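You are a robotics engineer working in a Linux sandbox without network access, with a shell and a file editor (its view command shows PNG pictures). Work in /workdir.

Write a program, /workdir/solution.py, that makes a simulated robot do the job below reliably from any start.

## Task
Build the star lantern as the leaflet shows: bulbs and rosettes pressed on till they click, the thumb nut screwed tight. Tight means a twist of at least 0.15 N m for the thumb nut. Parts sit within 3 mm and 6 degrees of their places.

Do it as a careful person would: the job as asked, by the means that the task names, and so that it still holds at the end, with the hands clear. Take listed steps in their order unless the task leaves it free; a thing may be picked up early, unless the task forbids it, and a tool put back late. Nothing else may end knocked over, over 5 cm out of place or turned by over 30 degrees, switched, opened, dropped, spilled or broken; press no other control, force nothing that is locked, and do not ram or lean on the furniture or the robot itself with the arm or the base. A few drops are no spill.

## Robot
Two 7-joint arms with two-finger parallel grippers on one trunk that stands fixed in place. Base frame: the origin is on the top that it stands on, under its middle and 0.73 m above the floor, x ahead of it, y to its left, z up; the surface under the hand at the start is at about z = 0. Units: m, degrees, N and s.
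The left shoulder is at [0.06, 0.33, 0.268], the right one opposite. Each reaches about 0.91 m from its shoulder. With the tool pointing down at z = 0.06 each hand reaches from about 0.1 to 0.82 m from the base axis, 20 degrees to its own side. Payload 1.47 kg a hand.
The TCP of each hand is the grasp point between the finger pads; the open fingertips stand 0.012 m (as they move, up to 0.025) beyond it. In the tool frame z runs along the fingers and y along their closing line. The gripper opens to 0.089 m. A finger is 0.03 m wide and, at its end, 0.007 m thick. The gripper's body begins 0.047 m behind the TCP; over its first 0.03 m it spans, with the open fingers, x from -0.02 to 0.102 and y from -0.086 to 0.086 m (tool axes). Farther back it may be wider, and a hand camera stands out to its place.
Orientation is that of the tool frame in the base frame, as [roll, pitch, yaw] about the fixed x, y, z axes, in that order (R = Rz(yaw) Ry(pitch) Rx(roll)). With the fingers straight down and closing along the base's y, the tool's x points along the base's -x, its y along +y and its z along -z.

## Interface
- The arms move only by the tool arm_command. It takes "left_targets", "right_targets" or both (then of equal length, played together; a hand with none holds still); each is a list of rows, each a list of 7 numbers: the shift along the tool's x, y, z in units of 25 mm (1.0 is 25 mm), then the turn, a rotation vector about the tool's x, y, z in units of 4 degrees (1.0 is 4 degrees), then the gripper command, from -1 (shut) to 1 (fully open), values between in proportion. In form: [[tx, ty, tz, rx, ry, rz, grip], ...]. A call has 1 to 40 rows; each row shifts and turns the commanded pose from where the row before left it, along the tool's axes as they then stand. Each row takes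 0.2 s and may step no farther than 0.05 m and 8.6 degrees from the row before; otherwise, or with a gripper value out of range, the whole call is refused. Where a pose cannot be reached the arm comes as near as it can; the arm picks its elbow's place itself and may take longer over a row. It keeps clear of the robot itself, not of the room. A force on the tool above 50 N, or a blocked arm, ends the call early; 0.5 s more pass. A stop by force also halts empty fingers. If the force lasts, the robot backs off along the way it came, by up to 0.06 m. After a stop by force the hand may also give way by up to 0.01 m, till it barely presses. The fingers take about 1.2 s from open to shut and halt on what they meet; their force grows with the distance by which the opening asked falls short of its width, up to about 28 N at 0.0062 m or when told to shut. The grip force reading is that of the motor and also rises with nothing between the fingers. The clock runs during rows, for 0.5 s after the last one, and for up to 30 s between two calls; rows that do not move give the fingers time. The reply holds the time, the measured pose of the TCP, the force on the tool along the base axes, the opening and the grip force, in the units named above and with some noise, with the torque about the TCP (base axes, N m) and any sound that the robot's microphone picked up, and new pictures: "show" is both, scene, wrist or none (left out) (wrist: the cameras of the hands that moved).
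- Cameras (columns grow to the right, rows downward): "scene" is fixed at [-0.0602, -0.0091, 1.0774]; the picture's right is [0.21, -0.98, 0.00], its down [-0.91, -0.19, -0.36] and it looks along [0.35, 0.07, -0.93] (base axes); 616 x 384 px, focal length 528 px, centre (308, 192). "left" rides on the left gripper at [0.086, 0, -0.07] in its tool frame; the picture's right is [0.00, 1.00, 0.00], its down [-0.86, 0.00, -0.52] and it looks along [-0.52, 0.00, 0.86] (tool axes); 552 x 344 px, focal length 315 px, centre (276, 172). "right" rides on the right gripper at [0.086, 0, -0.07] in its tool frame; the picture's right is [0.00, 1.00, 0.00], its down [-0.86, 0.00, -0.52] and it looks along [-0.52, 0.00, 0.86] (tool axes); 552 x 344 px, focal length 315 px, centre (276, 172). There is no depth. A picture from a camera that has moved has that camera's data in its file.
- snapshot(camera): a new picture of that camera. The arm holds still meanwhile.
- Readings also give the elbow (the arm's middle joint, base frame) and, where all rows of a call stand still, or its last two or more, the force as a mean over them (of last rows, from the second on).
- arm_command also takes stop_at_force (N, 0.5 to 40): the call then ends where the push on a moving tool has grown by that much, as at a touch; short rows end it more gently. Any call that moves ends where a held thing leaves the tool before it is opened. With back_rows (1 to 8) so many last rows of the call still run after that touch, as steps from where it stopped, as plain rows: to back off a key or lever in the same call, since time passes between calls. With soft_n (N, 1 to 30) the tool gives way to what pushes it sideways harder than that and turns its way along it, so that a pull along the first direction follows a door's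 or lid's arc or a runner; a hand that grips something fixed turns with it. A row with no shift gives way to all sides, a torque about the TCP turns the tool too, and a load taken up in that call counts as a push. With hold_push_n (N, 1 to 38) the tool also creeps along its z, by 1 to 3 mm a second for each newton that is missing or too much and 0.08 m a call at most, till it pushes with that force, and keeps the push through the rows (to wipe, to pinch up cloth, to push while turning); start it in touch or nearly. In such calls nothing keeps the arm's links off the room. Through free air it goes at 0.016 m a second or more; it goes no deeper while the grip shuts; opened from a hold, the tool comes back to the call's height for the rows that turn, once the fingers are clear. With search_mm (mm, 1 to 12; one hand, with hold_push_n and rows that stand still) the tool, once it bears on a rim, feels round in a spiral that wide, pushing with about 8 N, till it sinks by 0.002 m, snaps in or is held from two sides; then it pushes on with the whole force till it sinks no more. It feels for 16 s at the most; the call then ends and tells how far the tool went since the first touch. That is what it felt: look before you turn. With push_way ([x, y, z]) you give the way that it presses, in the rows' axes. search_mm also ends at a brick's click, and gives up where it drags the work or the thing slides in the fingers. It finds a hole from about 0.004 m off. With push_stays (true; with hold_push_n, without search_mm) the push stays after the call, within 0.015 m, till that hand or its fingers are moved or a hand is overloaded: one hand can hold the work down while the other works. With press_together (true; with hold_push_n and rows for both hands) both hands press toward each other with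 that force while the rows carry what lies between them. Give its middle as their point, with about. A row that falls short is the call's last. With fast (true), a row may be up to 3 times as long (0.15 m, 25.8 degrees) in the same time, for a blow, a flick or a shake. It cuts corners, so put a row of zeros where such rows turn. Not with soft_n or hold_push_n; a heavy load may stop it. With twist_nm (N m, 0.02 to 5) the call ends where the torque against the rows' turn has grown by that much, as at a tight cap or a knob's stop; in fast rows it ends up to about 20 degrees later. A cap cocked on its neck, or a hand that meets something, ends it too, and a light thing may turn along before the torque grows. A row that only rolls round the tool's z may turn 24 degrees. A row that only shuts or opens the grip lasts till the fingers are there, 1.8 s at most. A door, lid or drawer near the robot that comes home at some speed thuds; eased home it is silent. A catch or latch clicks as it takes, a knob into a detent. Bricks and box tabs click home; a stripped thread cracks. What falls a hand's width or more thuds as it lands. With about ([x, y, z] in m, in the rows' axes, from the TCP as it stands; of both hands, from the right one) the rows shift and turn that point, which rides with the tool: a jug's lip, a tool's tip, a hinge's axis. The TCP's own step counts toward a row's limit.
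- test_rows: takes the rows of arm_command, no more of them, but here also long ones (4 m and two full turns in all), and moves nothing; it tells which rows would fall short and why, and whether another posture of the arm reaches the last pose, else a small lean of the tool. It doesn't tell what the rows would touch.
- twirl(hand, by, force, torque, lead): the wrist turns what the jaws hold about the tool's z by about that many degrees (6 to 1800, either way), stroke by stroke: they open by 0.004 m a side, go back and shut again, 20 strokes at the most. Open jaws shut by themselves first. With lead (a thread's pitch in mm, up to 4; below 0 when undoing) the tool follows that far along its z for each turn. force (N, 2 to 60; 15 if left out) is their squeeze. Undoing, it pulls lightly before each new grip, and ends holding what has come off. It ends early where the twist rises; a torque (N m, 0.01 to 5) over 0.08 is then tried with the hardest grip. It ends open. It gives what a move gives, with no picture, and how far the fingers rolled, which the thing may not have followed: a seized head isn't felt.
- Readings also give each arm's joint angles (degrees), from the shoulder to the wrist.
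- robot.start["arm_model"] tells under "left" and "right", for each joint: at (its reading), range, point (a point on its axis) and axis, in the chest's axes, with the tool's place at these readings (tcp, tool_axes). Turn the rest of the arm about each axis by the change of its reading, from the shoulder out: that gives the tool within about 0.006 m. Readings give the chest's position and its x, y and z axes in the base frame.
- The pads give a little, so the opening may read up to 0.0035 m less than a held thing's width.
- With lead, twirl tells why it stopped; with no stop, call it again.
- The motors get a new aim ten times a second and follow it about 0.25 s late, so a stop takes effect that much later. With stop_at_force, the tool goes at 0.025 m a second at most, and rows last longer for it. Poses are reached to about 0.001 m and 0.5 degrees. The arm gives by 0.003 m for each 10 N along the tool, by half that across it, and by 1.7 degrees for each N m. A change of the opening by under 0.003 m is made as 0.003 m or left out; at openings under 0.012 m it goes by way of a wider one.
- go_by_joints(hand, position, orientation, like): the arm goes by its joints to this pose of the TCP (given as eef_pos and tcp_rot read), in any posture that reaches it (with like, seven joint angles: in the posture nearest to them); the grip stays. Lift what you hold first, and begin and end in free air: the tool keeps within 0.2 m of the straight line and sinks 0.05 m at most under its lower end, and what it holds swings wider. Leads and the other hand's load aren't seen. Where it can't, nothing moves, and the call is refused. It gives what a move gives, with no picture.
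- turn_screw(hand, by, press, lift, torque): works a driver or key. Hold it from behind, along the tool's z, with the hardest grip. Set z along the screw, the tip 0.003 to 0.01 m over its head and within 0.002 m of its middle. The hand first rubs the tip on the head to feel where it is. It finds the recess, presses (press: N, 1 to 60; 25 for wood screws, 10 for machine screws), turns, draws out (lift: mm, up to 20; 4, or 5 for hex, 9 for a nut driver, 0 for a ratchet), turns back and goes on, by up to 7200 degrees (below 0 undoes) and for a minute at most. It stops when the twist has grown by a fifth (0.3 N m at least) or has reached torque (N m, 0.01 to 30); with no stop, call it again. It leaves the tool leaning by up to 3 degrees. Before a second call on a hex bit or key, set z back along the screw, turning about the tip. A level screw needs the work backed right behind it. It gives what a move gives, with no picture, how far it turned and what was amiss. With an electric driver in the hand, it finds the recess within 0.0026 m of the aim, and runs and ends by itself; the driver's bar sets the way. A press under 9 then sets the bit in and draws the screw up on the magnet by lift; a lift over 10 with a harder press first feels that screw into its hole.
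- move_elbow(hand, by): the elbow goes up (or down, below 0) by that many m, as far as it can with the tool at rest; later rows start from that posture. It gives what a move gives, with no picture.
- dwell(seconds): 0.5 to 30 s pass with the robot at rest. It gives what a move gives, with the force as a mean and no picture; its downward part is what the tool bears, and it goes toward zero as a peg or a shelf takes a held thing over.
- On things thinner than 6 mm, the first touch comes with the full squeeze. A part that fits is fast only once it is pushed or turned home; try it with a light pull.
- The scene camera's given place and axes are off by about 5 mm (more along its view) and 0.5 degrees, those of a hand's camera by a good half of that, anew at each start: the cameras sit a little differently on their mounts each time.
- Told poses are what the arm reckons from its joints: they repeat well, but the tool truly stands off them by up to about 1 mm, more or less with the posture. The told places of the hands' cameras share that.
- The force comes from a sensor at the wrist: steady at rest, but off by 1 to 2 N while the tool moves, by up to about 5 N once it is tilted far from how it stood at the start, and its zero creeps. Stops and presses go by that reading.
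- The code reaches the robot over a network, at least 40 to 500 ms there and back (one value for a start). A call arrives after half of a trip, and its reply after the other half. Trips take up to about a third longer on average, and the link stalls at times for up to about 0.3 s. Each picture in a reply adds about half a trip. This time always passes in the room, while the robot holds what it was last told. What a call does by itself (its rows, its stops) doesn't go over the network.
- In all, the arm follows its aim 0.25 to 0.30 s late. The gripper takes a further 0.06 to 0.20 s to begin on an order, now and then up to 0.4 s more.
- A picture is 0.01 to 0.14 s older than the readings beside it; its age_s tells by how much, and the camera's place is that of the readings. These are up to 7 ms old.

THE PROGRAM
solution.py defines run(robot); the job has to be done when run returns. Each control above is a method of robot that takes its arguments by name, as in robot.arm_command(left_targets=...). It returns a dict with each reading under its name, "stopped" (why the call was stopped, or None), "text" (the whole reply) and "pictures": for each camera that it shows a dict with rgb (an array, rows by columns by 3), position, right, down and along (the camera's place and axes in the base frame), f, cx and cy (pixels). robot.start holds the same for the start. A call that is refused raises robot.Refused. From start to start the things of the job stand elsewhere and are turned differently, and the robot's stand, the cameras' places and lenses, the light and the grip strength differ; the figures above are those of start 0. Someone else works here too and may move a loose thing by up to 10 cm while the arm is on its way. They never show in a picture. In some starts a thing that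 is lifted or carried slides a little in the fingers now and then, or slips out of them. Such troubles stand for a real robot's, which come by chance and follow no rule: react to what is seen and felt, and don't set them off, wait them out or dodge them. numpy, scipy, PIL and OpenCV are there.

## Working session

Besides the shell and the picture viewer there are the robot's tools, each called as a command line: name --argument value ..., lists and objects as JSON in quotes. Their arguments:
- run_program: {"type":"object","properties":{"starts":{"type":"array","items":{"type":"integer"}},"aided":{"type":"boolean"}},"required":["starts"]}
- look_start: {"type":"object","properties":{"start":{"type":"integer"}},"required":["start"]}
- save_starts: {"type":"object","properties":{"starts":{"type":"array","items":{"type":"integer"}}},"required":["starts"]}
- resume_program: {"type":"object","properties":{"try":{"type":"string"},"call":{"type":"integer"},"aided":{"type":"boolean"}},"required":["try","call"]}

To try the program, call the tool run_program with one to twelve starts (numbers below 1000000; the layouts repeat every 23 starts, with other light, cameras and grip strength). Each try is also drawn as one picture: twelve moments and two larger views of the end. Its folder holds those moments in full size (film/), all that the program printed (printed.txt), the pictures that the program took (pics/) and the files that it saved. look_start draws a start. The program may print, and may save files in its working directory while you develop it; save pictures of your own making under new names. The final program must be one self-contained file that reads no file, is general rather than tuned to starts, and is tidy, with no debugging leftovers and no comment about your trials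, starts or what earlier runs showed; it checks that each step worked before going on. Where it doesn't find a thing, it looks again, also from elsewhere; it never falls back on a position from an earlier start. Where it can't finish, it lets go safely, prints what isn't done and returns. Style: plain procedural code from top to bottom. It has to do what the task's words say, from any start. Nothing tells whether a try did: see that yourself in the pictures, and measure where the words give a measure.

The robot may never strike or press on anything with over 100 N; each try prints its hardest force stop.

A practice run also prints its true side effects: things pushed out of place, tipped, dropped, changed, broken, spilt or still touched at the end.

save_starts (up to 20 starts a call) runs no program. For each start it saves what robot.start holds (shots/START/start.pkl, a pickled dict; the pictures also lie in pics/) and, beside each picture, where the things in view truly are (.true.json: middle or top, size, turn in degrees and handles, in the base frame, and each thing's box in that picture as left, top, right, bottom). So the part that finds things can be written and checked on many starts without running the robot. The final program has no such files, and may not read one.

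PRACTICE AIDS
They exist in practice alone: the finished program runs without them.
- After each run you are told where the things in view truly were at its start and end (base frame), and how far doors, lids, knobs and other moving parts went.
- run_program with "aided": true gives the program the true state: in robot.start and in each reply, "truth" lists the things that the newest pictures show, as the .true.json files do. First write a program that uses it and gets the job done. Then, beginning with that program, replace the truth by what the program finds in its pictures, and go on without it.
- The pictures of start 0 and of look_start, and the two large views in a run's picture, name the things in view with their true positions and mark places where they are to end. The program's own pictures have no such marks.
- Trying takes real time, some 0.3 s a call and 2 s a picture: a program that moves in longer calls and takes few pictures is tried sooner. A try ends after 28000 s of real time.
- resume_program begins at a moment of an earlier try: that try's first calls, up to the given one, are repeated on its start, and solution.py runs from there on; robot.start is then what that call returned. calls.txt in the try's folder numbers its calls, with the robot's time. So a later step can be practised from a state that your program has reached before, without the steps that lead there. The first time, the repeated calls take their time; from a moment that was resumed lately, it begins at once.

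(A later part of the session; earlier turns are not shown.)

View /workdir/v/scenes0.png

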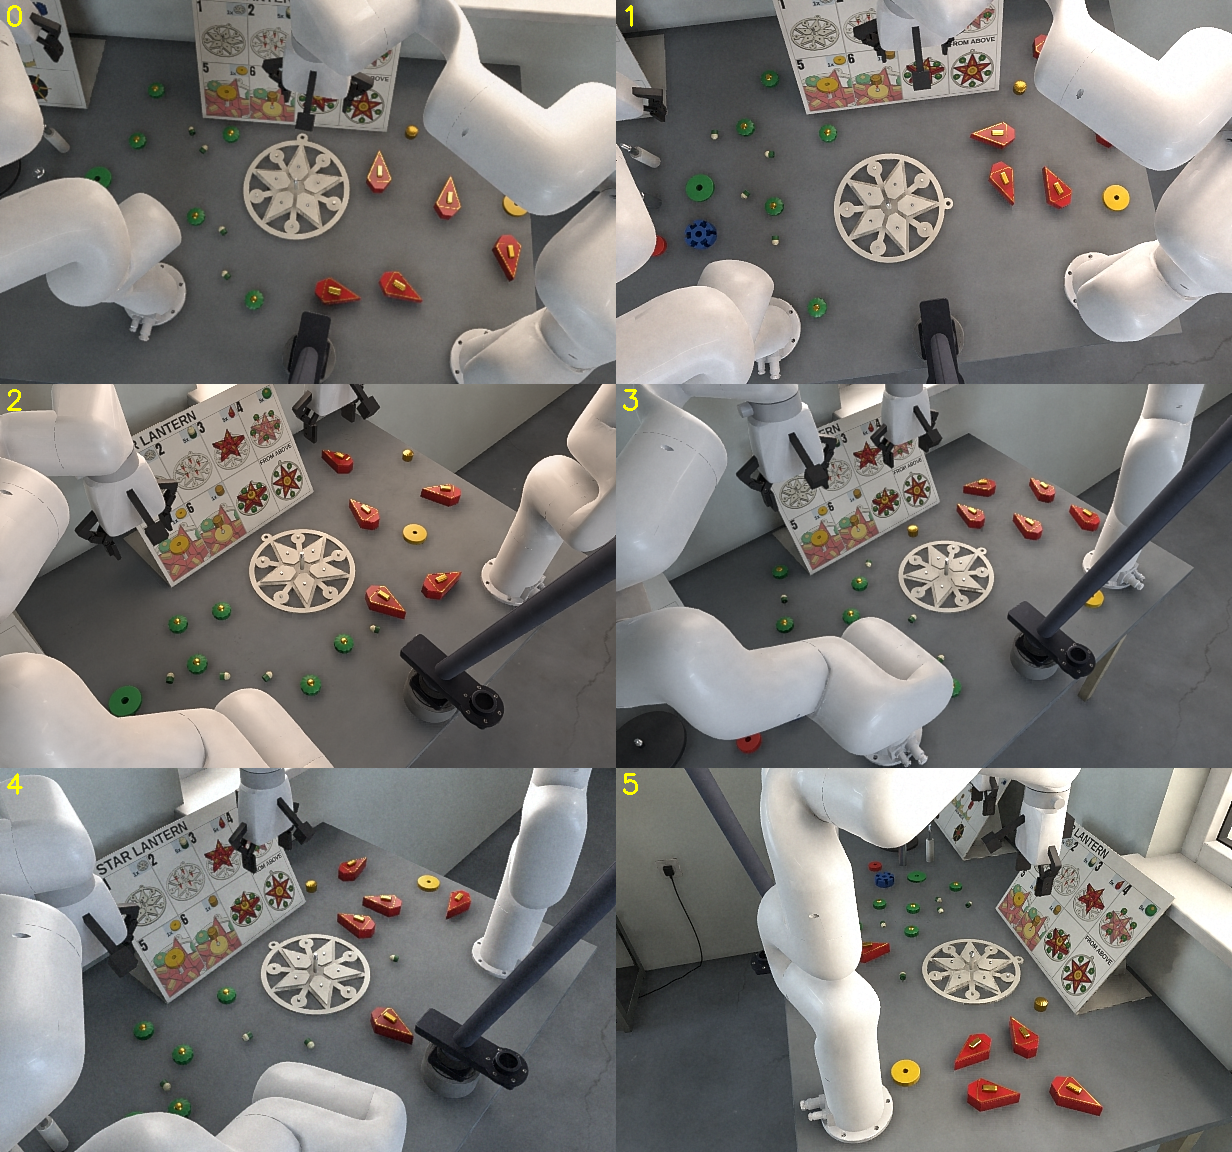

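View /workdir/v/r0.png

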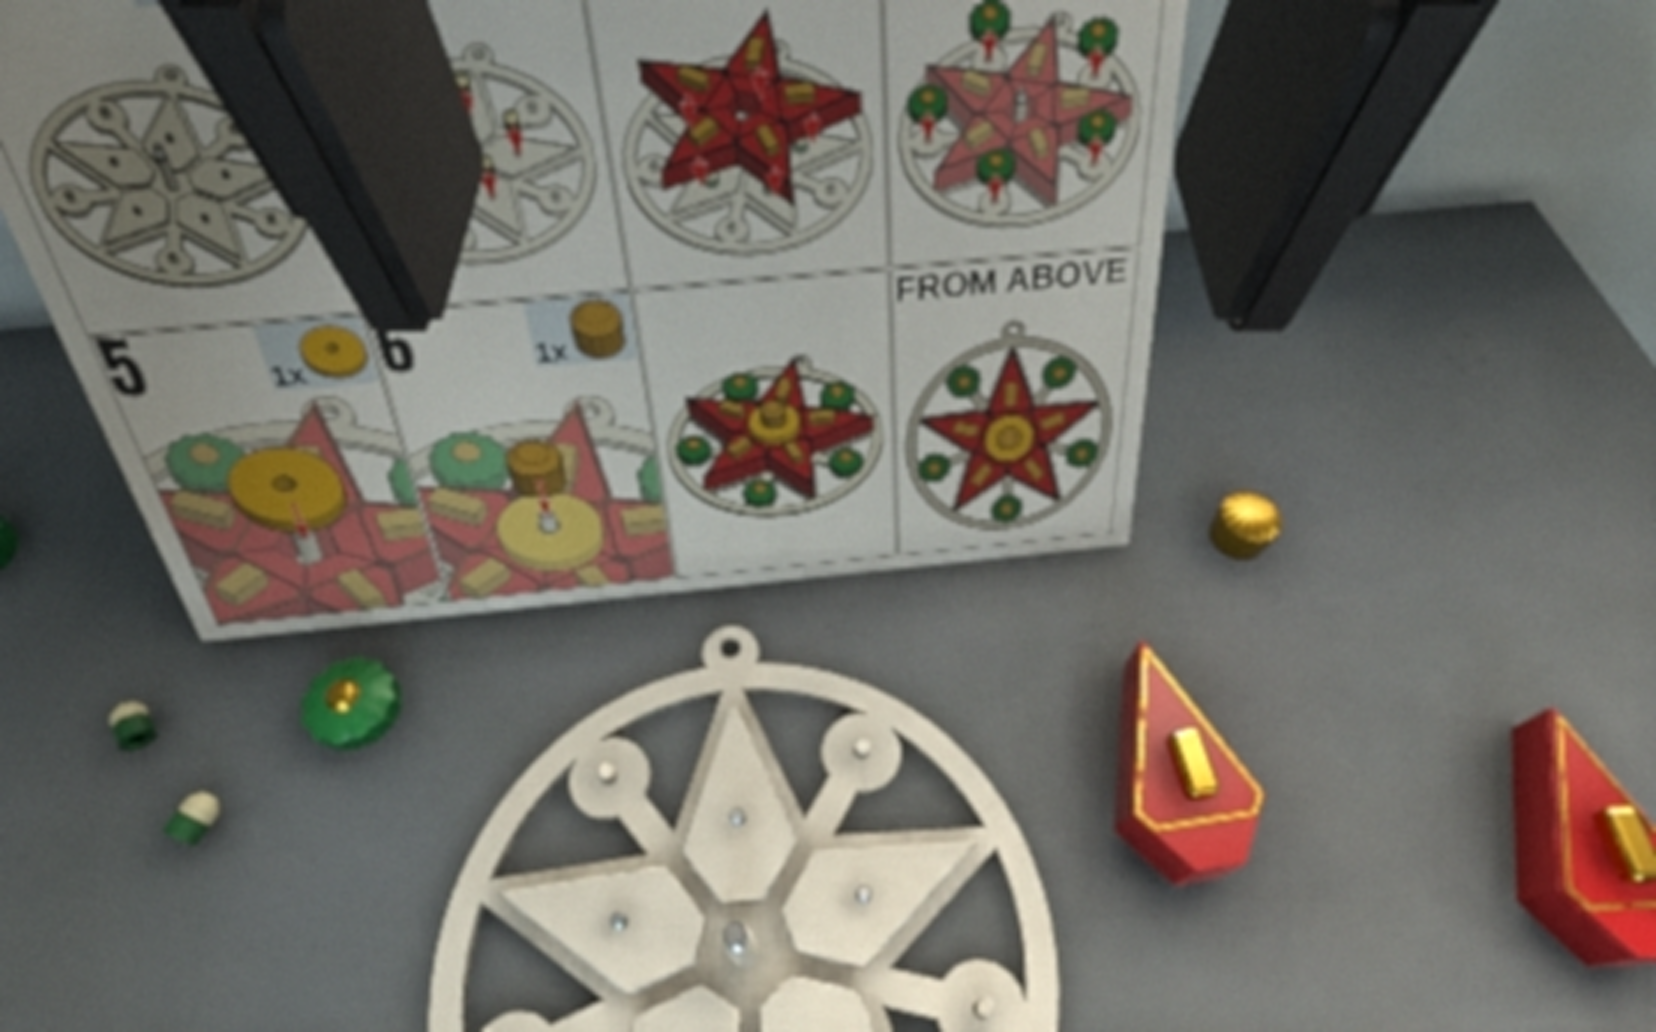

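```bash
cd /workdir; cat > stats.py <<'E'
import json,pickle,numpy as np
for s in range(40):
    T={}
    for c in ('scene','left','right'):
        for t in json.load(open(f'shots/{s}/pics/000_{c}.true.json'))['things']:
            T[(t['name'],tuple(t['centre']))]=t
    st=pickle.load(open(f'shots/{s}/start.pkl','rb'))
    print('==',s,'L',st['left_eef_pos'],st['left_tcp_rot'],'R',st['right_eef_pos'],st['right_tcp_rot'],'cam',st['pictures']['scene']['position'],st['pictures']['scene']['f'],st['pictures']['left']['f'], st['chest position'])
    if s<24:
      for n in sorted(set(k[0] for k in T)):
        print('   ',n,' '.join(f"({t['centre'][0]:.3f},{t['centre'][1]:.3f},y{t['yaw']:.0f}"+(f",t{t['tilt']}" if t['tilt'] else '')+')' for k,t in T.items() if k[0]==n), [t['size'] for k,t in T.items() if k[0]==n][0] if s<2 else '')
E
python3 stats.py
```

```text
== 0 L [0.3705, 0.5494, 0.3452] [179.9, 0.1, -179.9] R [0.3858, 0.0665, 0.3206] [179.9, 0.0, 179.9] cam [-0.0602 -0.0091  1.0774] 527.5 315.1 [-0.0001, 0.0, 0.2681]
    centre disc (0.398,-0.372,y48) [0.054, 0.054, 0.012]
    lantern frame (0.350,0.098,y-84) [0.23, 0.248, 0.057]
    plug-in bulb (0.216,0.229,y48,t90) (0.126,0.199,y57,t90) (0.429,0.358,y37,t90) (0.390,0.319,y-23,t90) [0.014, 0.014, 0.018]
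    rosette (0.234,0.292,y-133) (0.514,0.468,y-152) (0.380,0.469,y-144) (0.088,0.130,y-43) (0.438,0.268,y-88) [0.037, 0.037, 0.017]
    star point (0.383,-0.225,y2) (0.132,-0.033,y-92) (0.273,-0.361,y-167) (0.412,-0.071,y8) (0.166,-0.156,y-110) [0.092, 0.053, 0.038]
== 1 L [0.4419, 0.4644, 0.2449] [180.0, -0.1, -180.0] R [0.4623, -0.0183, 0.321] [-180.0, 0.0, -179.9] cam [0.0717 0.0261 1.0956] 527.5 315.1 [-0.0003, -0.0001, 0.2682]
    centre disc (0.227,-0.408,y-76) [0.054, 0.054, 0.012]
    lantern frame (0.272,0.054,y176) [0.23, 0.248, 0.057]
    plug-in bulb (0.235,0.303,y176,t90) (0.338,0.357,y131,t90) (0.419,0.300,y76,t90) (0.478,0.413,y174,t90) [0.014, 0.014, 0.018]
    rosette (0.306,0.299,y98) (0.090,0.230,y75) (0.448,0.173,y41) (0.590,0.286,y123) (0.485,0.347,y44) [0.037, 0.037, 0.017]
    star point (0.285,-0.182,y-167) (0.267,-0.282,y18) (0.384,-0.414,y16) (0.394,-0.173,y82) (0.559,-0.329,y-152) [0.092, 0.053, 0.038]
== 2 L [0.4643, 0.2646, 0.2406] [179.9, 0.1, -179.9] R [0.4412, -0.1398, 0.282] [-180.0, 0.0, 180.0] cam [-0.1446  0.416   0.8738] 502.7 315.1 [0.0, 0.0001, 0.2681]
    centre disc (0.284,-0.273,y-130) 
    lantern frame (0.386,-0.013,y-88) 
    plug-in bulb (0.224,0.202,y-86,t90) (0.340,0.341,y-43,t90) (0.165,-0.022,y31,t90) (0.276,0.262,y-130,t90) 
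    rosette (0.330,0.287,y-147) (0.181,0.047,y-45) (0.158,0.153,y158) (0.430,0.267,y150) (0.400,0.183,y152) 
    star point (0.584,-0.306,y13) (0.327,-0.412,y41) (0.148,-0.208,y-105) (0.404,-0.223,y-1) (0.190,-0.080,y-171) 
== 3 L [0.3721, 0.2745, 0.3455] [-180.0, 0.0, 180.0] R [0.4625, -0.0214, 0.2501] [180.0, 0.0, -180.0] cam [-0.2592  0.4965  0.8464] 463.2 315.1 [0.0001, 0.0002, 0.2679]
    centre disc (0.029,-0.222,y-132) 
    lantern frame (0.292,-0.014,y-178) 
    plug-in bulb (0.117,0.157,y-70,t90) (0.435,0.125,y139,t90) (0.465,0.338,y-17,t90) (0.236,0.139,y-73,t90) 
    rosette (0.054,0.181,y150) (0.395,0.177,y-33) (0.396,0.371,y26) (0.326,0.244,y-17) (0.545,0.307,y92) 
    star point (0.366,-0.419,y-5) (0.287,-0.275,y2) (0.216,-0.420,y-2) (0.411,-0.185,y7) (0.480,-0.285,y58) 
== 4 L [0.4142, 0.3613, 0.2744] [180.0, 0.1, 180.0] R [0.4618, -0.035, 0.2475] [180.0, 0.1, -180.0] cam [-0.1371  0.5497  0.8216] 527.5 315.1 [0.0001, 0.0, 0.268]
    centre disc (0.316,-0.449,y56) 
    lantern frame (0.348,-0.034,y-91) 
    plug-in bulb (0.363,0.347,y176,t90) (0.228,0.117,y167,t90) (0.234,-0.172,y20,t90) (0.329,0.180,y81,t90) 
    rosette (0.390,0.285,y-106) (0.309,0.361,y-85) (0.433,0.134,y108) (0.489,0.297,y-141) 
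    star point (0.130,-0.012,y178) (0.491,-0.370,y-99) (0.217,-0.407,y93) (0.360,-0.200,y10) (0.354,-0.297,y25) 
    thumb nut (0.529,-0.246,y-93) 
== 5 L [0.4926, 0.3432, 0.2532] [180.0, -0.1, -179.9] R [0.4566, -0.0746, 0.2737] [179.9, 0.1, -180.0] cam [ 0.0744 -0.8166  0.7444] 476.5 315.1 [-0.0001, 0.0002, 0.2679]
    centre disc (0.158,-0.274,y24) 
    lantern frame (0.374,-0.015,y-87) 
    plug-in bulb (0.363,0.288,y-57,t90) (0.440,0.247,y39,t90) (0.204,-0.004,y82,t90) (0.191,0.205,y-87,t90) (0.355,0.235,y-81,t90) 
    rosette (0.430,0.348,y-118) (0.284,0.264,y13) (0.197,0.306,y99) (0.258,0.160,y123) 
    star point (0.145,0.095,y3) (0.289,-0.263,y-150) (0.300,-0.364,y-19) (0.398,-0.244,y98) (0.441,-0.400,y-51) 
== 6 L [0.4588, 0.3715, 0.2652] [-179.9, 0.1, -180.0] R [0.4598, -0.0495, 0.2567] [-180.0, 0.0, -180.0] cam [-0.1359  0.4782  0.7668] 524.5 315.1 [-0.0002, -0.0001, 0.2679]
    centre disc (0.306,-0.286,y-91) 
    lantern frame (0.356,0.003,y-91) 
    plug-in bulb (0.211,0.098,y-95,t90) (0.538,0.292,y-11,t90) (0.286,0.180,y92,t90) (0.155,0.082,y-7,t90) 
    rosette (0.426,0.155,y-109) (0.196,0.147,y6) (0.409,0.310,y55) (0.570,0.342,y-169) (0.300,0.385,y-92) 
    star point (0.257,-0.187,y-178) (0.371,-0.451,y-12) (0.181,-0.387,y-143) (0.419,-0.219,y-124) (0.594,-0.292,y-75) 
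== 7 L [0.4221, 0.1889, 0.2762] [180.0, 0.0, -180.0] R [0.3797, -0.0955, 0.3452] [-180.0, 0.0, 180.0] cam [-0.1707 -1.2481  0.4411] 527.5 315.1 [0.0001, -0.0001, 0.2679]
    centre disc (0.328,-0.387,y163) 
    lantern frame (0.310,-0.084,y168) 
    lantern leaflet (0.565,0.016,y-88) 
    plug-in bulb (0.475,0.325,y16,t90) (0.292,0.129,y133,t90) (0.521,0.286,y-15,t90) (0.348,0.358,y-153,t90) 
    rosette (0.393,0.245,y-179) (0.109,0.209,y-37) (0.315,0.244,y-95) 
    star point (0.478,-0.370,y-4) (0.449,-0.283,y-164) (0.200,-0.435,y-35) (0.218,-0.304,y104) (0.045,-0.131,y134) 
    thumb nut (0.558,-0.302,y-51) 
== 8 L [0.3532, 0.5446, 0.3439] [-179.9, -0.1, 180.0] R [0.458, 0.0673, 0.2358] [-180.0, 0.0, 180.0] cam [5.0300e-02 8.0000e-04 1.1145e+00] 438.4 315.1 [-0.0001, -0.0001, 0.2681]
    centre disc (0.116,-0.191,y71) 
    lantern frame (0.356,0.085,y-86) 
    plug-in bulb (0.290,0.287,y-116,t90) (0.360,0.477,y-170,t90) (0.437,0.483,y-165,t90) (0.285,0.246,y119,t90) (0.146,0.129,y136,t90) 
    rosette (0.105,0.225,y33) (0.191,0.025,y109) (0.394,0.366,y-39) (0.236,0.258,y16) 
    star point (0.619,-0.136,y72) (0.127,-0.061,y-7) (0.357,-0.306,y-139) (0.307,-0.131,y-9) (0.437,-0.118,y-40) 
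== 9 L [0.4631, 0.335, 0.2861] [-180.0, 0.1, -180.0] R [0.4628, -0.0108, 0.2736] [180.0, 0.0, 180.0] cam [0.0936 0.7775 0.6135] 448.1 315.1 [-0.0001, -0.0, 0.2681]
    centre disc (0.203,-0.388,y-21) 
    lantern frame (0.368,0.039,y-89) 
    plug-in bulb (0.172,0.354,y103,t90) (0.434,0.358,y-3,t90) (0.142,0.085,y-146,t90) (0.156,0.013,y-1,t90) 
    rosette (0.109,0.165,y76) (0.360,0.256,y-15) (0.316,0.343,y45) (0.195,0.200,y142) 
    star point (0.280,-0.177,y-72) (0.166,-0.226,y-135) (0.320,-0.294,y15) (0.389,-0.170,y-29) (0.528,-0.232,y66) 
    thumb nut (0.181,-0.098,y-108) 
== 10 L [0.3817, 0.3731, 0.3069] [-180.0, 0.0, -180.0] R [0.4615, -0.0339, 0.2637] [180.0, 0.0, -180.0] cam [-0.1402  0.0186  1.1082] 527.5 315.1 [0.0001, 0.0001, 0.2679]
    centre disc (0.068,-0.236,y-161) 
    lantern frame (0.367,0.020,y-91) 
    plug-in bulb (0.113,0.055,y136,t90) (0.439,0.165,y-97,t90) (0.242,0.412,y-24,t90) (0.485,0.180,y103,t90) (0.211,0.047,y-175,t90) 
    rosette (0.180,0.172,y-86) (0.087,0.171,y-162) (0.340,0.404,y133) (0.495,0.318,y-130) 
    star point (0.273,-0.336,y-43) (0.129,-0.082,y-110) (0.365,-0.401,y86) (0.322,-0.177,y106) (0.471,-0.398,y-161) 
== 11 L [0.4625, 0.266, 0.2385] [-179.8, 0.0, -179.9] R [0.3783, -0.1028, 0.3051] [-180.0, 0.1, 179.9] cam [-0.1168  0.4682  0.9564] 490.0 315.1 [-0.0, 0.0002, 0.2679]
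    centre disc (0.406,-0.332,y-49) 
    lantern frame (0.399,0.018,y-90) 
    plug-in bulb (0.382,0.283,y-118,t90) (0.347,0.172,y-38,t90) (0.381,0.233,y-124,t90) (0.460,0.387,y91,t90) (0.265,0.176,y-130,t90) 
    rosette (0.149,0.201,y147) (0.584,0.304,y138) (0.490,0.288,y48) (0.333,0.374,y0) 
    star point (0.188,0.100,y91) (0.246,-0.285,y92) (0.401,-0.208,y-180) (0.561,-0.295,y-52) (0.138,-0.062,y-79) 
== 12 L [0.4327, 0.4053, 0.2592] [180.0, 0.1, -179.9] R [0.4627, 0.0047, 0.2966] [-179.9, 0.0, -179.9] cam [-0.0226  0.0762  1.1092] 527.5 315.1 [0.0001, -0.0002, 0.2679]
    centre disc (0.161,-0.360,y145) 
    lantern frame (0.360,0.073,y-94) 
    plug-in bulb (0.568,0.400,y9,t90) (0.312,0.399,y42,t90) (0.190,0.162,y-6,t90) (0.107,0.183,y-17,t90) (0.291,0.258,y-111,t90) 
    rosette (0.381,0.405,y95) (0.411,0.297,y-135) (0.236,0.302,y-155) (0.390,0.229,y-178) 
    star point (0.151,-0.167,y-86) (0.124,0.093,y-3) (0.287,-0.276,y-154) (0.333,-0.136,y1) (0.422,-0.278,y67) 
== 13 L [0.4145, 0.2063, 0.3217] [-180.0, 0.0, 179.9] R [0.3799, -0.0957, 0.3079] [180.0, 0.0, -180.0] cam [-0.0061 -0.9386  0.4304] 513.0 315.1 [0.0, -0.0, 0.2681]
    centre disc (0.166,-0.376,y-153) 
    lantern frame (0.355,-0.006,y-85) 
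    plug-in bulb (0.261,0.192,y-36,t90) (0.236,-0.176,y-61,t90) (0.274,0.330,y-5,t90) (0.297,0.143,y-106,t90) (0.428,0.267,y175,t90) 
    rosette (0.351,0.229,y-144) (0.183,0.044,y13) (0.429,0.184,y-88) 
    star point (0.637,-0.257,y-118) (0.320,-0.465,y166) (0.464,-0.356,y128) (0.434,-0.195,y-22) (0.331,-0.371,y-7) 
    thumb nut (0.168,-0.111,y133) 
== 14 L [0.3816, 0.0871, 0.3409] [180.0, 0.0, -180.0] R [0.3997, -0.2323, 0.2894] [180.0, 0.0, -180.0] cam [0.0113 0.0077 1.1189] 474.6 315.1 [0.0001, -0.0002, 0.268]
    lantern frame (0.358,-0.074,y-96) 
    plug-in bulb (0.503,0.195,y-132,t90) (0.202,-0.048,y-133,t90) (0.477,0.159,y73,t90) (0.163,0.053,y6,t90) (0.184,-0.156,y-55,t90) 
    rosette (0.269,0.096,y129) (0.179,0.209,y-50) (0.361,0.145,y39) (0.412,0.262,y-144) (0.293,0.163,y-63) 
    star point (0.028,-0.209,y127) (0.314,-0.452,y-125) (0.224,-0.468,y84) (0.457,-0.536,y-113) (0.297,-0.297,y150) 
== 15 L [0.399, 0.2344, 0.3401] [179.8, 0.0, 179.8] R [0.4602, -0.0534, 0.2737] [-180.0, 0.0, 179.9] cam [-0.1477 -0.0662  1.0578] 527.5 315.1 [-0.0001, -0.0, 0.268]
    centre disc (0.107,-0.222,y-171) 
    lantern frame (0.388,0.003,y-97) 
    plug-in bulb (0.280,0.193,y137,t90) (0.483,0.320,y-92,t90) (0.295,0.238,y61,t90) (0.515,0.270,y-100,t90) (0.195,0.348,y115,t90) 
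    rosette (0.354,0.166,y171) (0.431,0.232,y-10) (0.143,0.245,y-160) (0.532,0.348,y-1) 
    star point (0.337,-0.406,y-88) (0.522,-0.330,y31) (0.238,-0.300,y-159) (0.355,-0.185,y18) (0.227,-0.168,y-78) 
== 16 L [0.3789, 0.4056, 0.3253] [-179.9, 0.1, -179.9] R [0.5496, -0.3304, 0.2162] [179.9, 0.0, 179.9] cam [-0.0721 -0.5183  0.8641] 450.3 315.1 [0.0001, -0.0, 0.268]
    centre disc (0.450,-0.403,y-110) 
    lantern frame (0.386,0.025,y-85) 
    plug-in bulb (0.413,0.194,y138,t90) (0.349,0.418,y-171,t90) (0.151,-0.044,y100,t90) (0.480,0.207,y28,t90) (0.324,0.173,y148,t90) 
    rosette (0.305,0.359,y-141) (0.150,0.275,y35) (0.210,0.172,y97) (0.405,0.311,y76) (0.516,0.382,y111) 
    star point (0.199,-0.161,y-157) (0.412,-0.294,y-73) (0.675,-0.266,y9) (0.371,-0.172,y-155) 
== 17 L [0.3698, 0.3818, 0.3144] [-180.0, 0.0, 179.9] R [0.4605, -0.0434, 0.2495] [180.0, 0.0, 180.0] cam [0.0137 0.1179 1.0902] 527.5 315.1 [0.0001, -0.0002, 0.2681]
    centre disc (0.530,-0.340,y-98) 
    lantern frame (0.362,0.028,y-89) 
    plug-in bulb (0.392,0.226,y24,t90) (0.187,0.124,y-11,t90) (0.552,0.347,y41,t90) (0.178,0.231,y-29,t90) 
    rosette (0.349,0.378,y-166) (0.053,0.201,y133) (0.395,0.292,y8) (0.418,0.378,y-161) (0.289,0.260,y-30) 
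    star point (0.169,0.041,y-72) (0.405,-0.168,y-132) (0.290,-0.267,y23) (0.183,-0.226,y-75) (0.283,-0.393,y19) 
== 18 L [0.3953, 0.2407, 0.3055] [180.0, -0.1, 180.0] R [0.3839, -0.0768, 0.3095] [180.0, 0.0, 180.0] cam [-0.0983 -0.0144  0.7837] 274.9 315.1 [-0.0001, -0.0002, 0.2678]
    centre disc (0.194,-0.385,y20) 
    lantern frame (0.369,-0.054,y-94) 
    plug-in bulb (0.066,0.177,y-179,t90) (0.316,0.118,y-40,t90) (0.364,0.130,y-61,t90) (0.357,0.340,y-11,t90) 
    rosette (0.274,0.314,y-171) (0.253,0.172,y-56) (0.441,0.107,y20) (0.148,-0.032,y173) (0.397,0.209,y-93) 
    star point (0.491,-0.403,y-158) (0.249,-0.288,y91) (0.149,-0.219,y52) (0.369,-0.269,y-23) (0.351,-0.442,y-176) 
== 19 L [0.3774, 0.4032, 0.3249] [-180.0, 0.0, -180.0] R [0.4625, -0.0197, 0.2792] [-180.0, 0.0, -180.0] cam [0.005  0.0679 1.0694] 527.5 315.1 [-0.0001, 0.0, 0.2679]
    centre disc (-0.005,-0.236,y143) 
    lantern frame (0.349,-0.024,y-96) 
    plug-in bulb (0.333,0.200,y-111,t90) (0.396,0.271,y-60,t90) (0.287,0.167,y-110,t90) (0.347,0.318,y112,t90) (0.166,0.146,y-146,t90) 
    rosette (0.413,0.347,y-94) (0.125,-0.011,y43) (0.296,0.345,y61) (0.431,0.131,y66) 
    star point (0.227,-0.231,y-17) (0.441,-0.362,y75) (0.292,-0.418,y72) (0.365,-0.193,y162) (0.152,-0.115,y-101) 
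== 20 L [0.4305, 0.3133, 0.2852] [180.0, 0.1, -179.9] R [0.3783, -0.1013, 0.3298] [180.0, 0.0, -180.0] cam [0.0096 0.0931 1.0834] 431.3 315.1 [0.0001, 0.0001, 0.2681]
    centre disc (0.626,-0.219,y-176) 
    lantern frame (0.361,0.013,y-83) 
    plug-in bulb (0.372,0.335,y163,t90) (0.490,0.360,y52,t90) (0.157,-0.026,y-38,t90) (0.223,0.358,y-169,t90) (0.323,0.351,y-125,t90) 
    rosette (0.119,0.050,y-58) (0.283,0.166,y-106) (0.343,0.281,y98) (0.149,0.198,y-56) 
    star point (0.165,-0.103,y19) (0.391,-0.363,y-164) (0.240,-0.404,y-69) (0.320,-0.262,y-149) (0.043,-0.119,y-102) 
== 21 L [0.3518, 0.3003, 0.3423] [180.0, 0.0, -180.0] R [0.3817, -0.0895, 0.3263] [179.9, 0.1, 179.9] cam [0.0078 0.0874 1.0345] 527.5 315.1 [0.0001, -0.0001, 0.268]
    centre disc (0.474,-0.314,y-27) 
    lantern frame (0.376,-0.009,y-96) 
    plug-in bulb (0.225,0.206,y-93,t90) (0.180,0.313,y82,t90) (0.244,-0.226,y65,t90) (0.389,0.161,y119,t90) (0.253,0.256,y-9,t90) 
    rosette (0.300,0.353,y-145) (0.307,0.255,y-115) (0.425,0.225,y64) (0.295,0.184,y-33) 
    star point (0.128,0.157,y-162) (0.138,0.029,y-147) (0.345,-0.206,y-34) (0.342,-0.345,y-25) (0.112,-0.189,y-140) 
== 22 L [0.3895, 0.2503, 0.2974] [180.0, -0.1, -180.0] R [0.3843, -0.0751, 0.3065] [-180.0, 0.0, 180.0] cam [-0.1631  0.4183  0.8999] 527.5 315.1 [0.0, -0.0, 0.2679]
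    centre disc (0.346,-0.245,y-177) 
    lantern frame (0.369,0.066,y-86) 
    lantern leaflet (0.614,0.074,y-87) 
    plug-in bulb (0.144,-0.021,y126,t90) (0.154,0.132,y80,t90) 
    rosette (0.143,0.070,y-131) (0.414,0.388,y-81) (0.282,0.247,y58) (0.397,0.311,y17) (0.377,0.245,y-100) 
    star point (0.244,-0.266,y-86) (0.229,-0.124,y-3) (0.247,-0.378,y-40) (0.595,-0.216,y-162) (0.456,-0.114,y-26) 
    thumb nut (0.467,-0.291,y-98) 
== 23 L [0.3984, 0.5021, 0.3164] [-180.0, 0.0, 179.9] R [0.4577, 0.0687, 0.237] [-180.0, 0.0, 180.0] cam [-0.7616 -2.5315  0.6379] 527.5 315.1 [-0.0001, 0.0, 0.268]
    centre disc (0.398,-0.372,y48) 
    lantern frame (0.350,0.098,y-84) 
    lantern leaflet (0.587,0.145,y-83) 
    lower pole (0.244,0.619,y-83) 
    plug-in bulb (0.429,0.358,y37,t90) (0.390,0.319,y-23,t90) 
    rosette (0.514,0.468,y-152) (0.380,0.469,y-144) (0.438,0.268,y-88) 
    sachet stand leaflet (0.508,0.831,y-83) 
    stand foot (0.246,0.770,y-83) 
    star point (0.383,-0.225,y2) (0.273,-0.361,y-167) (0.412,-0.071,y8) 
    thumb nut (0.523,-0.129,y2) 
    upper pole (0.333,0.629,y-83) 
== 24 L [0.4613, 0.449, 0.2616] [179.9, 0.0, 179.9] R [0.3892, -0.0414, 0.2922] [180.0, 0.0, 180.0] cam [0.0076 0.8734 0.3457] 494.6 315.1 [0.0, 0.0001, 0.268]
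== 25 L [0.4669, 0.3377, 0.2451] [-179.9, 0.0, -179.8] R [0.4558, -0.0817, 0.2545] [-180.0, 0.0, 180.0] cam [-0.0247  0.5437  0.833 ] 480.6 315.1 [0.0, -0.0, 0.2681]
== 26 L [0.4466, 0.4592, 0.2407] [-179.9, -0.1, -179.8] R [0.3894, -0.041, 0.3257] [180.0, 0.0, -180.0] cam [-0.0413 -0.018   1.1301] 527.5 315.1 [0.0001, -0.0001, 0.2681]
== 27 L [0.4293, 0.4395, 0.2555] [-180.0, 0.1, -180.0] R [0.5151, -0.0147, 0.2891] [-180.0, 0.0, 180.0] cam [-0.0774 -0.0681  1.0811] 527.5 315.1 [-0.0001, 0.0001, 0.2681]
== 28 L [0.4051, 0.288, 0.301] [180.0, 0.0, 180.0] R [0.3811, -0.0909, 0.2897] [180.0, 0.0, 180.0] cam [-0.2383  0.4015  0.8996] 441.1 315.1 [0.0, -0.0, 0.2681]
== 29 L [0.2662, 0.6734, 0.3424] [180.0, 0.0, 180.0] R [0.5014, -0.0281, 0.2519] [-180.0, 0.0, 180.0] cam [0.0339 0.2859 1.1654] 527.5 315.1 [-0.0002, -0.0001, 0.2681]
== 30 L [0.4286, 0.1745, 0.2619] [179.9, 0.0, 179.9] R [0.4393, -0.1471, 0.2977] [180.0, 0.1, 179.9] cam [-0.089   0.3735  0.9391] 489.4 315.1 [-0.0, 0.0001, 0.2678]
== 31 L [0.4087, 0.4929, 0.3165] [-179.8, 0.0, 180.0] R [0.3896, 0.0356, 0.3215] [180.0, 0.0, 180.0] cam [-0.0963  0.0107  0.7848] 318.2 315.1 [-0.0, 0.0001, 0.268]
== 32 L [0.389, 0.3658, 0.2911] [180.0, 0.0, 180.0] R [0.4931, -0.0119, 0.3268] [-180.0, 0.0, -179.9] cam [0.1544 0.7339 0.6973] 488.1 315.1 [0.0003, -0.0002, 0.2679]
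== 33 L [0.4988, 0.4336, 0.257] [-180.0, 0.0, 179.9] R [0.5039, -0.016, 0.3255] [-180.0, 0.1, 179.9] cam [-0.1052  0.0381  1.1248] 504.6 315.1 [0.0002, -0.0, 0.2681]
== 34 L [0.4308, 0.3712, 0.2595] [179.8, 0.1, -179.9] R [0.4465, -0.121, 0.2807] [-180.0, 0.0, -180.0] cam [-0.1352  0.4839  0.9378] 491.1 315.1 [0.0001, -0.0, 0.2681]
== 35 L [0.3847, 0.4964, 0.3054] [180.0, 0.0, 180.0] R [0.4623, 0.0208, 0.3446] [180.0, 0.0, -179.9] cam [0.0674 0.8931 0.5614] 519.3 315.1 [-0.0003, -0.0, 0.2681]
== 36 L [0.4025, 0.2283, 0.2869] [-180.0, 0.0, 179.9] R [0.437, -0.1528, 0.2625] [180.0, 0.1, -179.7] cam [-0.0547  0.4191  0.8922] 492.9 315.1 [-0.0, -0.0002, 0.268]
== 37 L [0.3667, 0.1371, 0.3097] [180.0, 0.0, 179.9] R [0.3542, -0.1662, 0.3367] [-180.0, 0.0, 180.0] cam [-0.0454 -0.2103  1.1093] 527.5 315.1 [0.0001, -0.0001, 0.268]
== 38 L [0.4051, 0.291, 0.3446] [180.0, 0.0, 180.0] R [0.3863, -0.0658, 0.2816] [-180.0, 0.0, 180.0] cam [0.0798 0.8645 0.51  ] 527.5 315.1 [0.0, 0.0001, 0.268]
== 39 L [0.408, 0.4084, 0.2851] [180.0, 0.1, -180.0] R [0.6653, -0.3294, 0.2164] [179.9, 0.1, 180.0] cam [ 0.0887 -0.0463  1.0922] 500.3 315.1 [-0.0, 0.0002, 0.268]
```

View /workdir/v/scenes1.png

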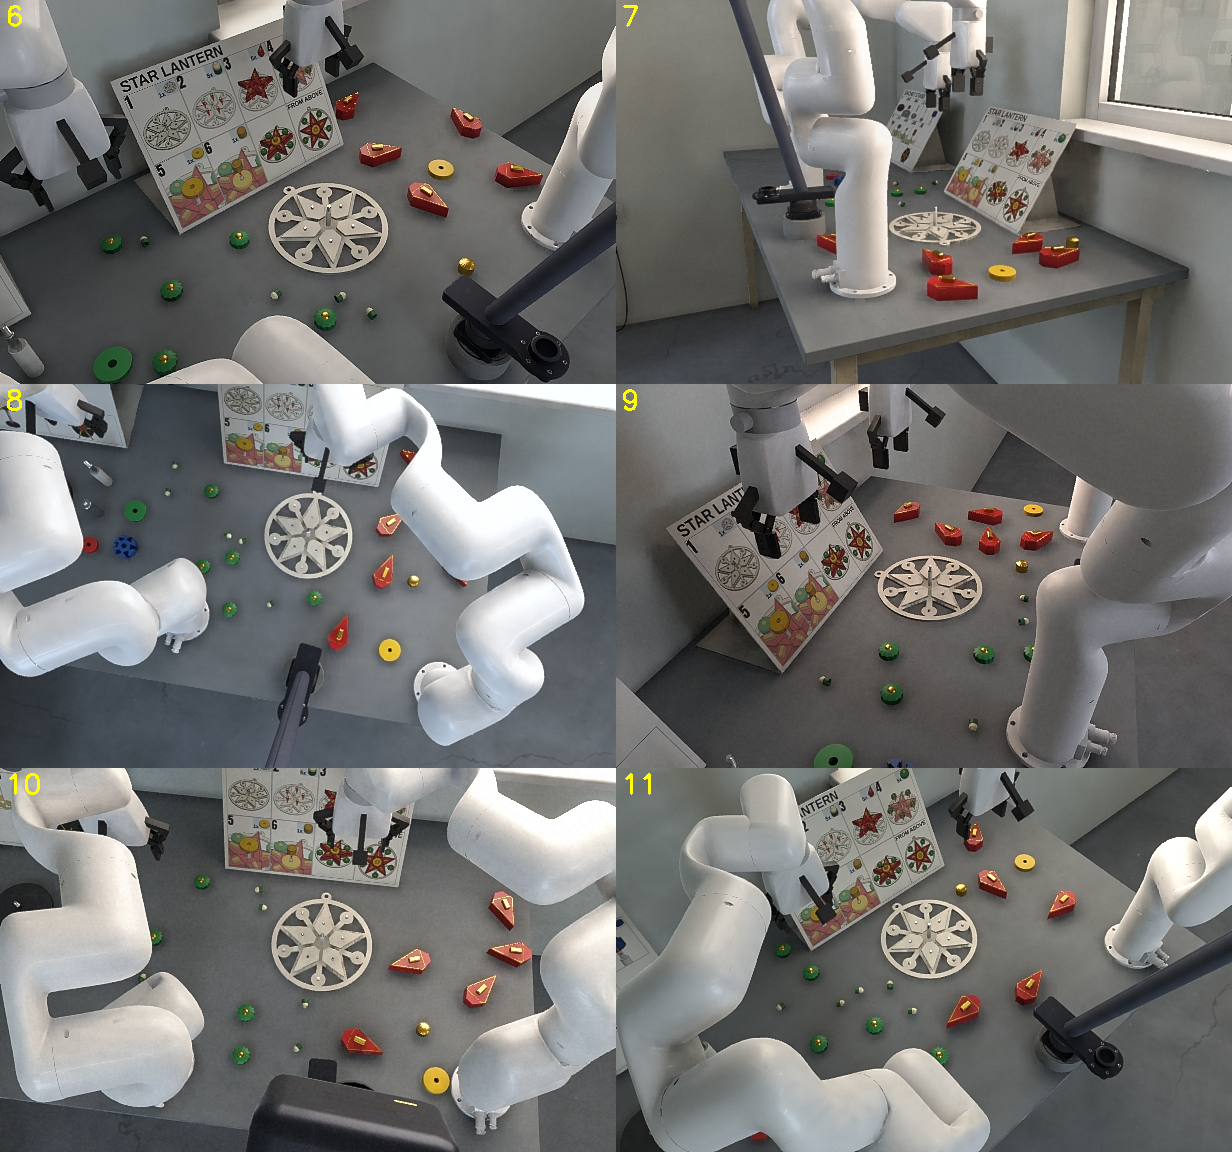

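```bash
cd /workdir; cat > exlib.py <<'E'
import numpy as np, pickle, json
from scipy.spatial.transform import Rotation as Rot
S = {}
def down(yaw=0.0, tilt=0.0):
    return Rot.from_euler('z', yaw, degrees=True).as_matrix() @ np.diag([-1., 1, -1]) @ Rot.from_euler('y', tilt, degrees=True).as_matrix()
def pose(h):
    r = S['r']
    return np.array(r[h+'_eef_pos']), Rot.from_euler('xyz', r[h+'_tcp_rot'], degrees=True).as_matrix()
def rows_to(p0, R0, p1, R1, g, step=0.04, turn=7.5):
    rv = Rot.from_matrix(R0.T @ R1).as_rotvec()
    n = max(1, int(np.ceil(max(np.linalg.norm(p1-p0)/step, np.degrees(np.linalg.norm(rv))/turn))))
    rows = []
    for i in range(n):
        R = R0 @ Rot.from_rotvec(rv*i/n).as_matrix()
        rows.append([*(R.T @ (p1-p0)/n/0.025), *(np.degrees(rv)/n/4), g])
    return [[float(x) for x in r] for r in rows]
def call(h, rows, **k):
    S['r'] = S['robot'].arm_command(**{h+'_targets': rows}, **k)
    return S['r']
def move(h, p, R=None, g=None, step=0.04, turn=7.5, **k):
    p0, R0 = pose(h)
    if R is None: R = R0
    if g is not None: S['g'+h] = g
    rows = rows_to(p0, R0, np.array(p, float), R, S['g'+h], step, turn)
    while rows:
        r = call(h, rows[:40], **k); rows = rows[40:]
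        if r['stopped']: break
    p1, R1 = pose(h)
    print(h, 't', r['time'], 'err mm', np.round((p1-p)*1000, 1), 'deg', np.round(np.degrees(Rot.from_matrix(R.T@R1).as_rotvec()), 1), 'F', r[h+'_contact_force'], 'w', r[h+'_width'], r[h+'_grasp_force'], 'q', r[h+'_joint angles'], r['stopped'] or '')
    return r
def grip(h, w, n=1):
    S['g'+h] = float(np.clip(w/0.0888*2-1, -1, 1))
    r = call(h, [[0,0,0,0,0,0,S['g'+h]]]*n)
    print(h, 'grip', w, r[h+'_width'], r[h+'_grasp_force'], r[h+'_contact_force'], r[h+'_eef_pos'])
    return r
def snap(h, tag):
    r = S['robot'].snapshot(camera=h)
    S.setdefault('snaps', []).append((tag, h, r))
    return r
def save():
    pickle.dump(S.get('snaps', []), open('snaps.pkl', 'wb'))
def init(robot):
    S.update(robot=robot, r=robot.start)
    for h in ('left', 'right'): S['g'+h] = 1.0
def look(h, pt, d, yaw, tilt, tag):
    R = down(yaw, tilt)
    cam = np.array(pt) - d * R @ np.array([-0.5174, 0, 0.8557])
    move(h, cam - R @ np.array([0.086, 0, -0.07]), R)
    return snap(h, tag)
E
cat > ex1.py <<'E'
def run(robot):
    init(robot)
    print([m for m in dir(robot) if not m.startswith('_')])
    print(robot.start.get('truth'))
    F = np.array([0.351, 0.098, 0.01])
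    look('right', F, 0.32, 0, 31, 'frame_top')
    print(S['r']['text']); print(S['snaps'][-1][2].keys()); print(S['snaps'][-1][2].get('truth'))
    look('right', F, 0.22, 0, 15, 'frame_mid')
    look('right', F, 0.20, 0, 0, 'frame_obl')
    look('right', F+[-0.06,-0.03,0], 0.16, 0, 0, 'frame_close')
    look('right', F+[-0.05,0,0], 0.2, 0, -25, 'frame_low')
    move('right', [0.35,-0.1,0.2], down())
    look('right', [0.412,-0.071,0.02], 0.17, 0, 20, 'point')
    look('right', [0.412,-0.071,0.02], 0.2, 80, -20, 'point_side')
    move('right', [0.4,-0.15,0.2], down())
    look('right', [0.523,-0.129,0.01], 0.17, 20, -10, 'nut')
    move('right', [0.4,-0.3,0.2], down())
    look('right', [0.398,-0.372,0.01], 0.15, 0, 0, 'disc')
    move('right', [0.35,-0.2,0.25], down())
    move('left', [0.35,0.35,0.2], down())
    look('left', [0.39,0.319,0.007], 0.14, 0, 20, 'bulb')
    look('left', [0.39,0.319,0.007], 0.16, -23, -10, 'bulb2')
    look('left', [0.39,0.319,0.007], 0.16, 67, -10, 'bulb3')
    move('left', [0.35,0.4,0.15], down())
    look('left', [0.38,0.469,0.007], 0.17, 0, -20, 'ros')
    move('left', [0.35,0.16,0.2], down(-90, -60))
    move('right', [0.35,-0.04,0.22], down(0))
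    snap('left', 'fingers_open')
    grip('right', 0.014); snap('left', 'fingers_14'); snap('right', 'own14')
    move('right', [0.35,-0.04,0.22], down(90))
    snap('left', 'fingers_14b')
    grip('right', 0.0); snap('left', 'fingers_0b'); snap('right', 'own0')
    grip('right', 0.054); snap('left', 'fingers_54b'); snap('right', 'own54')
    grip('right', 0.0888); snap('left', 'fingers_89b'); snap('right', 'own89')
    save()
E
cat exlib.py ex1.py > solution.py; python3 -c "
from exlib import *
print(down(0,31)@np.array([-0.5174,0,0.8557]), down(-90,-60)[:,2])"
```

```text
[ 0.00278028  0.         -0.99995876] [ 1.92296269e-16 -8.66025404e-01 -5.00000000e-01]
```

```bash
cd /workdir; sed -i 's/\[0.35,-0.04,0.22\]/[0.35,0.02,0.20]/g' ex1.py; cat exlib.py ex1.py > solution.py
```

```text
(no output)
```

run_program --starts '[0]' --aided true

```text
start 0: the program ran to its end; ended at 55 s after 49 calls; force stops 0; side effects: none; picture: runs/003_start0/film.png
truly, at the start (base frame, m): lantern frame middle [0.35, 0.098, 0.029], turned -84.0 degrees; star point middle [0.383, -0.225, 0.019], turned 2.0 degrees; star point middle [0.132, -0.033, 0.019], turned -92.0 degrees; star point middle [0.273, -0.361, 0.019], turned -167.0 degrees; star point middle [0.412, -0.071, 0.019], turned 8.0 degrees; star point middle [0.166, -0.156, 0.019], turned -110.0 degrees; centre disc middle [0.398, -0.372, 0.006], turned 48.0 degrees; rosette middle [0.234, 0.292, 0.009], turned -133.0 degrees; plug-in bulb middle [0.216, 0.229, 0.007], turned 48.0 degrees; rosette middle [0.514, 0.468, 0.009], turned -152.0 degrees; plug-in bulb middle [0.126, 0.199, 0.007], turned 57.0 degrees; rosette middle [0.38, 0.469, 0.009], turned -144.0 degrees; plug-in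 bulb middle [0.429, 0.358, 0.007], turned 37.0 degrees; rosette middle [0.088, 0.13, 0.009], turned -43.0 degrees; plug-in bulb middle [0.39, 0.319, 0.007], turned -23.0 degrees; rosette middle [0.438, 0.268, 0.009], turned -88.0 degrees
truly, at the end (base frame, m): lantern frame middle [0.35, 0.098, 0.029], turned -84.0 degrees; star point middle [0.383, -0.225, 0.019], turned 2.0 degrees; star point middle [0.132, -0.033, 0.019], turned -92.0 degrees; star point middle [0.273, -0.361, 0.019], turned -167.0 degrees; star point middle [0.412, -0.071, 0.019], turned 8.0 degrees; star point middle [0.166, -0.156, 0.019], turned -110.0 degrees; centre disc middle [0.398, -0.372, 0.006], turned 48.0 degrees; plug-in bulb middle [0.213, 0.441, 0.007], turned -107.0 degrees; rosette middle [0.234, 0.292, 0.009], turned -133.0 degrees; plug-in bulb middle [0.216, 0.229, 0.007], turned 48.0 degrees; rosette middle [0.514, 0.468, 0.009], turned -152.0 degrees; plug-in bulb middle [0.126, 0.199, 0.007], turned 57.0 degrees; rosette middle [0.38, 0.469, 0.009], turned -144.0 degrees; plug-in bulb middle [0.429, 0.358, 0.007], turned 37.0 degrees; rosette middle [0.088, 0.13, 0.009], turned -43.0 degrees; plug-in bulb middle [0.39, 0.319, 0.007], turned -23.0 degrees
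 deg [-0.  -0.3 -0.2] F [0.1, 0.2, -0.6] w 0.0888 0.1 q [52.4, 22.4, -24.5, 111.9, 20.0, 66.8, -163.1] 
right t 16.7 err mm [ 2.2  4.  -1.3] deg [0.1 2.6 6.6] F [-0.1, 0.1, 0.6] w 0.0888 0.0 q [-63.8, 100.0, 101.7, 142.6, -86.3, 87.6, -175.2] 
right t 19.8 err mm [-0.3  0.6  0.8] deg [ 0.   0.2 -0.3] F [0.2, -0.2, 0.2] w 0.0888 0.0 q [-55.8, 77.8, 115.2, 130.1, -63.9, 100.6, -100.9] 
right t 21.5 err mm [ 0.4 -0.8 -0.6] deg [0.3 0.  0.1] F [0.5, -0.3, 0.3] w 0.0888 0.1 q [-52.2, 85.5, 96.0, 125.8, -91.2, 86.6, -125.9] 
right t 23.6 err mm [-0.2 -0.8 -0.4] deg [-0.3 -0.3  0.1] F [-0.1, -0.6, 0.5] w 0.0888 0.1 q [-82.9, 84.7, 120.1, 137.9, -63.4, 105.1, -119.8] 
right t 25.1 err mm [-0.7  0.2  0. ] deg [ 0.   0.4 -0.4] F [0.0, -0.1, 0.1] w 0.0888 0.0 q [-97.3, 94.7, 99.7, 145.3, -84.4, 99.7, -132.4] 
right t 27.6 err mm [0.6 0.9 0.1] deg [ 0.3 -0.2  0.2] F [0.1, -0.1, 0.1] w 0.0888 0.1 q [-69.1, 75.1, 127.4, 136.0, -52.2, 103.1, -103.3] 
left t 29.6 err mm [ 0.5  0.  -0.7] deg [-0.2 -0.1 -0.1] F [0.0, 0.1, -0.1] w 0.0888 0.1 q [-39.2, -40.9, 31.6, 151.9, 21.9, 66.0, 156.6] 
left t 31.8 err mm [-0.1 -0.6  0.8] deg [0.3 0.3 0.1] F [-0.2, 0.1, -0.1] w 0.0888 0.1 q [-122.4, -22.4, 123.0, 131.7, 22.0, 59.0, 164.0] 
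left t 33.9 err mm [-1.1  0.1  0. ] deg [-0.1 -0.4  0.2] F [-0.5, 0.4, 0.0] w 0.0888 0.0 q [-141.4, 21.0, 133.3, 165.5, -27.3, 22.3, 174.2] 
left t 35.5 err mm [-3.6  9.9 -0.2] deg [12.9  0.2 71.9] F [-0.2, 0.2, -0.1] w 0.0888 0.0 q [-174.9, 15.8, 175.5, 166.5, -0.1, 19.3, 174.7] 
left t 37.8 err mm [-0.3  0.5 -0.4] deg [0.1 0.  0.1] F [0.0, -0.1, 0.0] w 0.0888 0.1 q [-176.4, 29.7, 162.5, 157.0, -10.8, 52.0, 174.8] 
left t 39.8 err mm [ 0.2 -0.1  1. ] deg [-0.2 -0.3 -0.1] F [-0.2, 0.0, 0.1] w 0.0888 0.2 q [-173.3, 23.6, 132.1, 171.7, -26.2, 9.7, 164.3] 
left t 40.9 err mm [   1.9  305.8 -121.1] deg [-58.6  30.9 -69.7] F [-0.1, 0.2, 0.0] w 0.0888 0.0 q [-172.9, 24.5, 131.7, 171.9, -26.0, 10.4, 163.7] 
right t 42.8 err mm [ 0.6 -0.1 -0.4] deg [ 0.2 -0.1 -0.1] F [0.2, 0.0, 0.0] w 0.0888 0.1 q [-28.4, 59.0, 103.0, 118.0, -57.0, 86.1, -88.1] 
right grip 0.014 0.0144 0.1 [0.1, -0.3, 0.1] [0.3505, 0.0198, 0.2004]
right t 49.0 err mm [-0.1 -0.2  0.2] deg [-0.1 -0.   0.1] F [0.2, -0.1, 0.0] w 0.0144 0.0 q [-24.5, 71.8, 107.8, 117.0, -65.5, 96.8, -173.1] 
right grip 0.0 0.0 22.9 [0.4, -0.4, -0.2] [0.3505, 0.0197, 0.1996]
right grip 0.054 0.0536 0.1 [0.4, -0.4, -0.1] [0.3505, 0.0197, 0.1996]
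right grip 0.0888 0.0883 0.0 [0.3, -0.4, -0.1] [0.3505, 0.0197, 0.1996]
```

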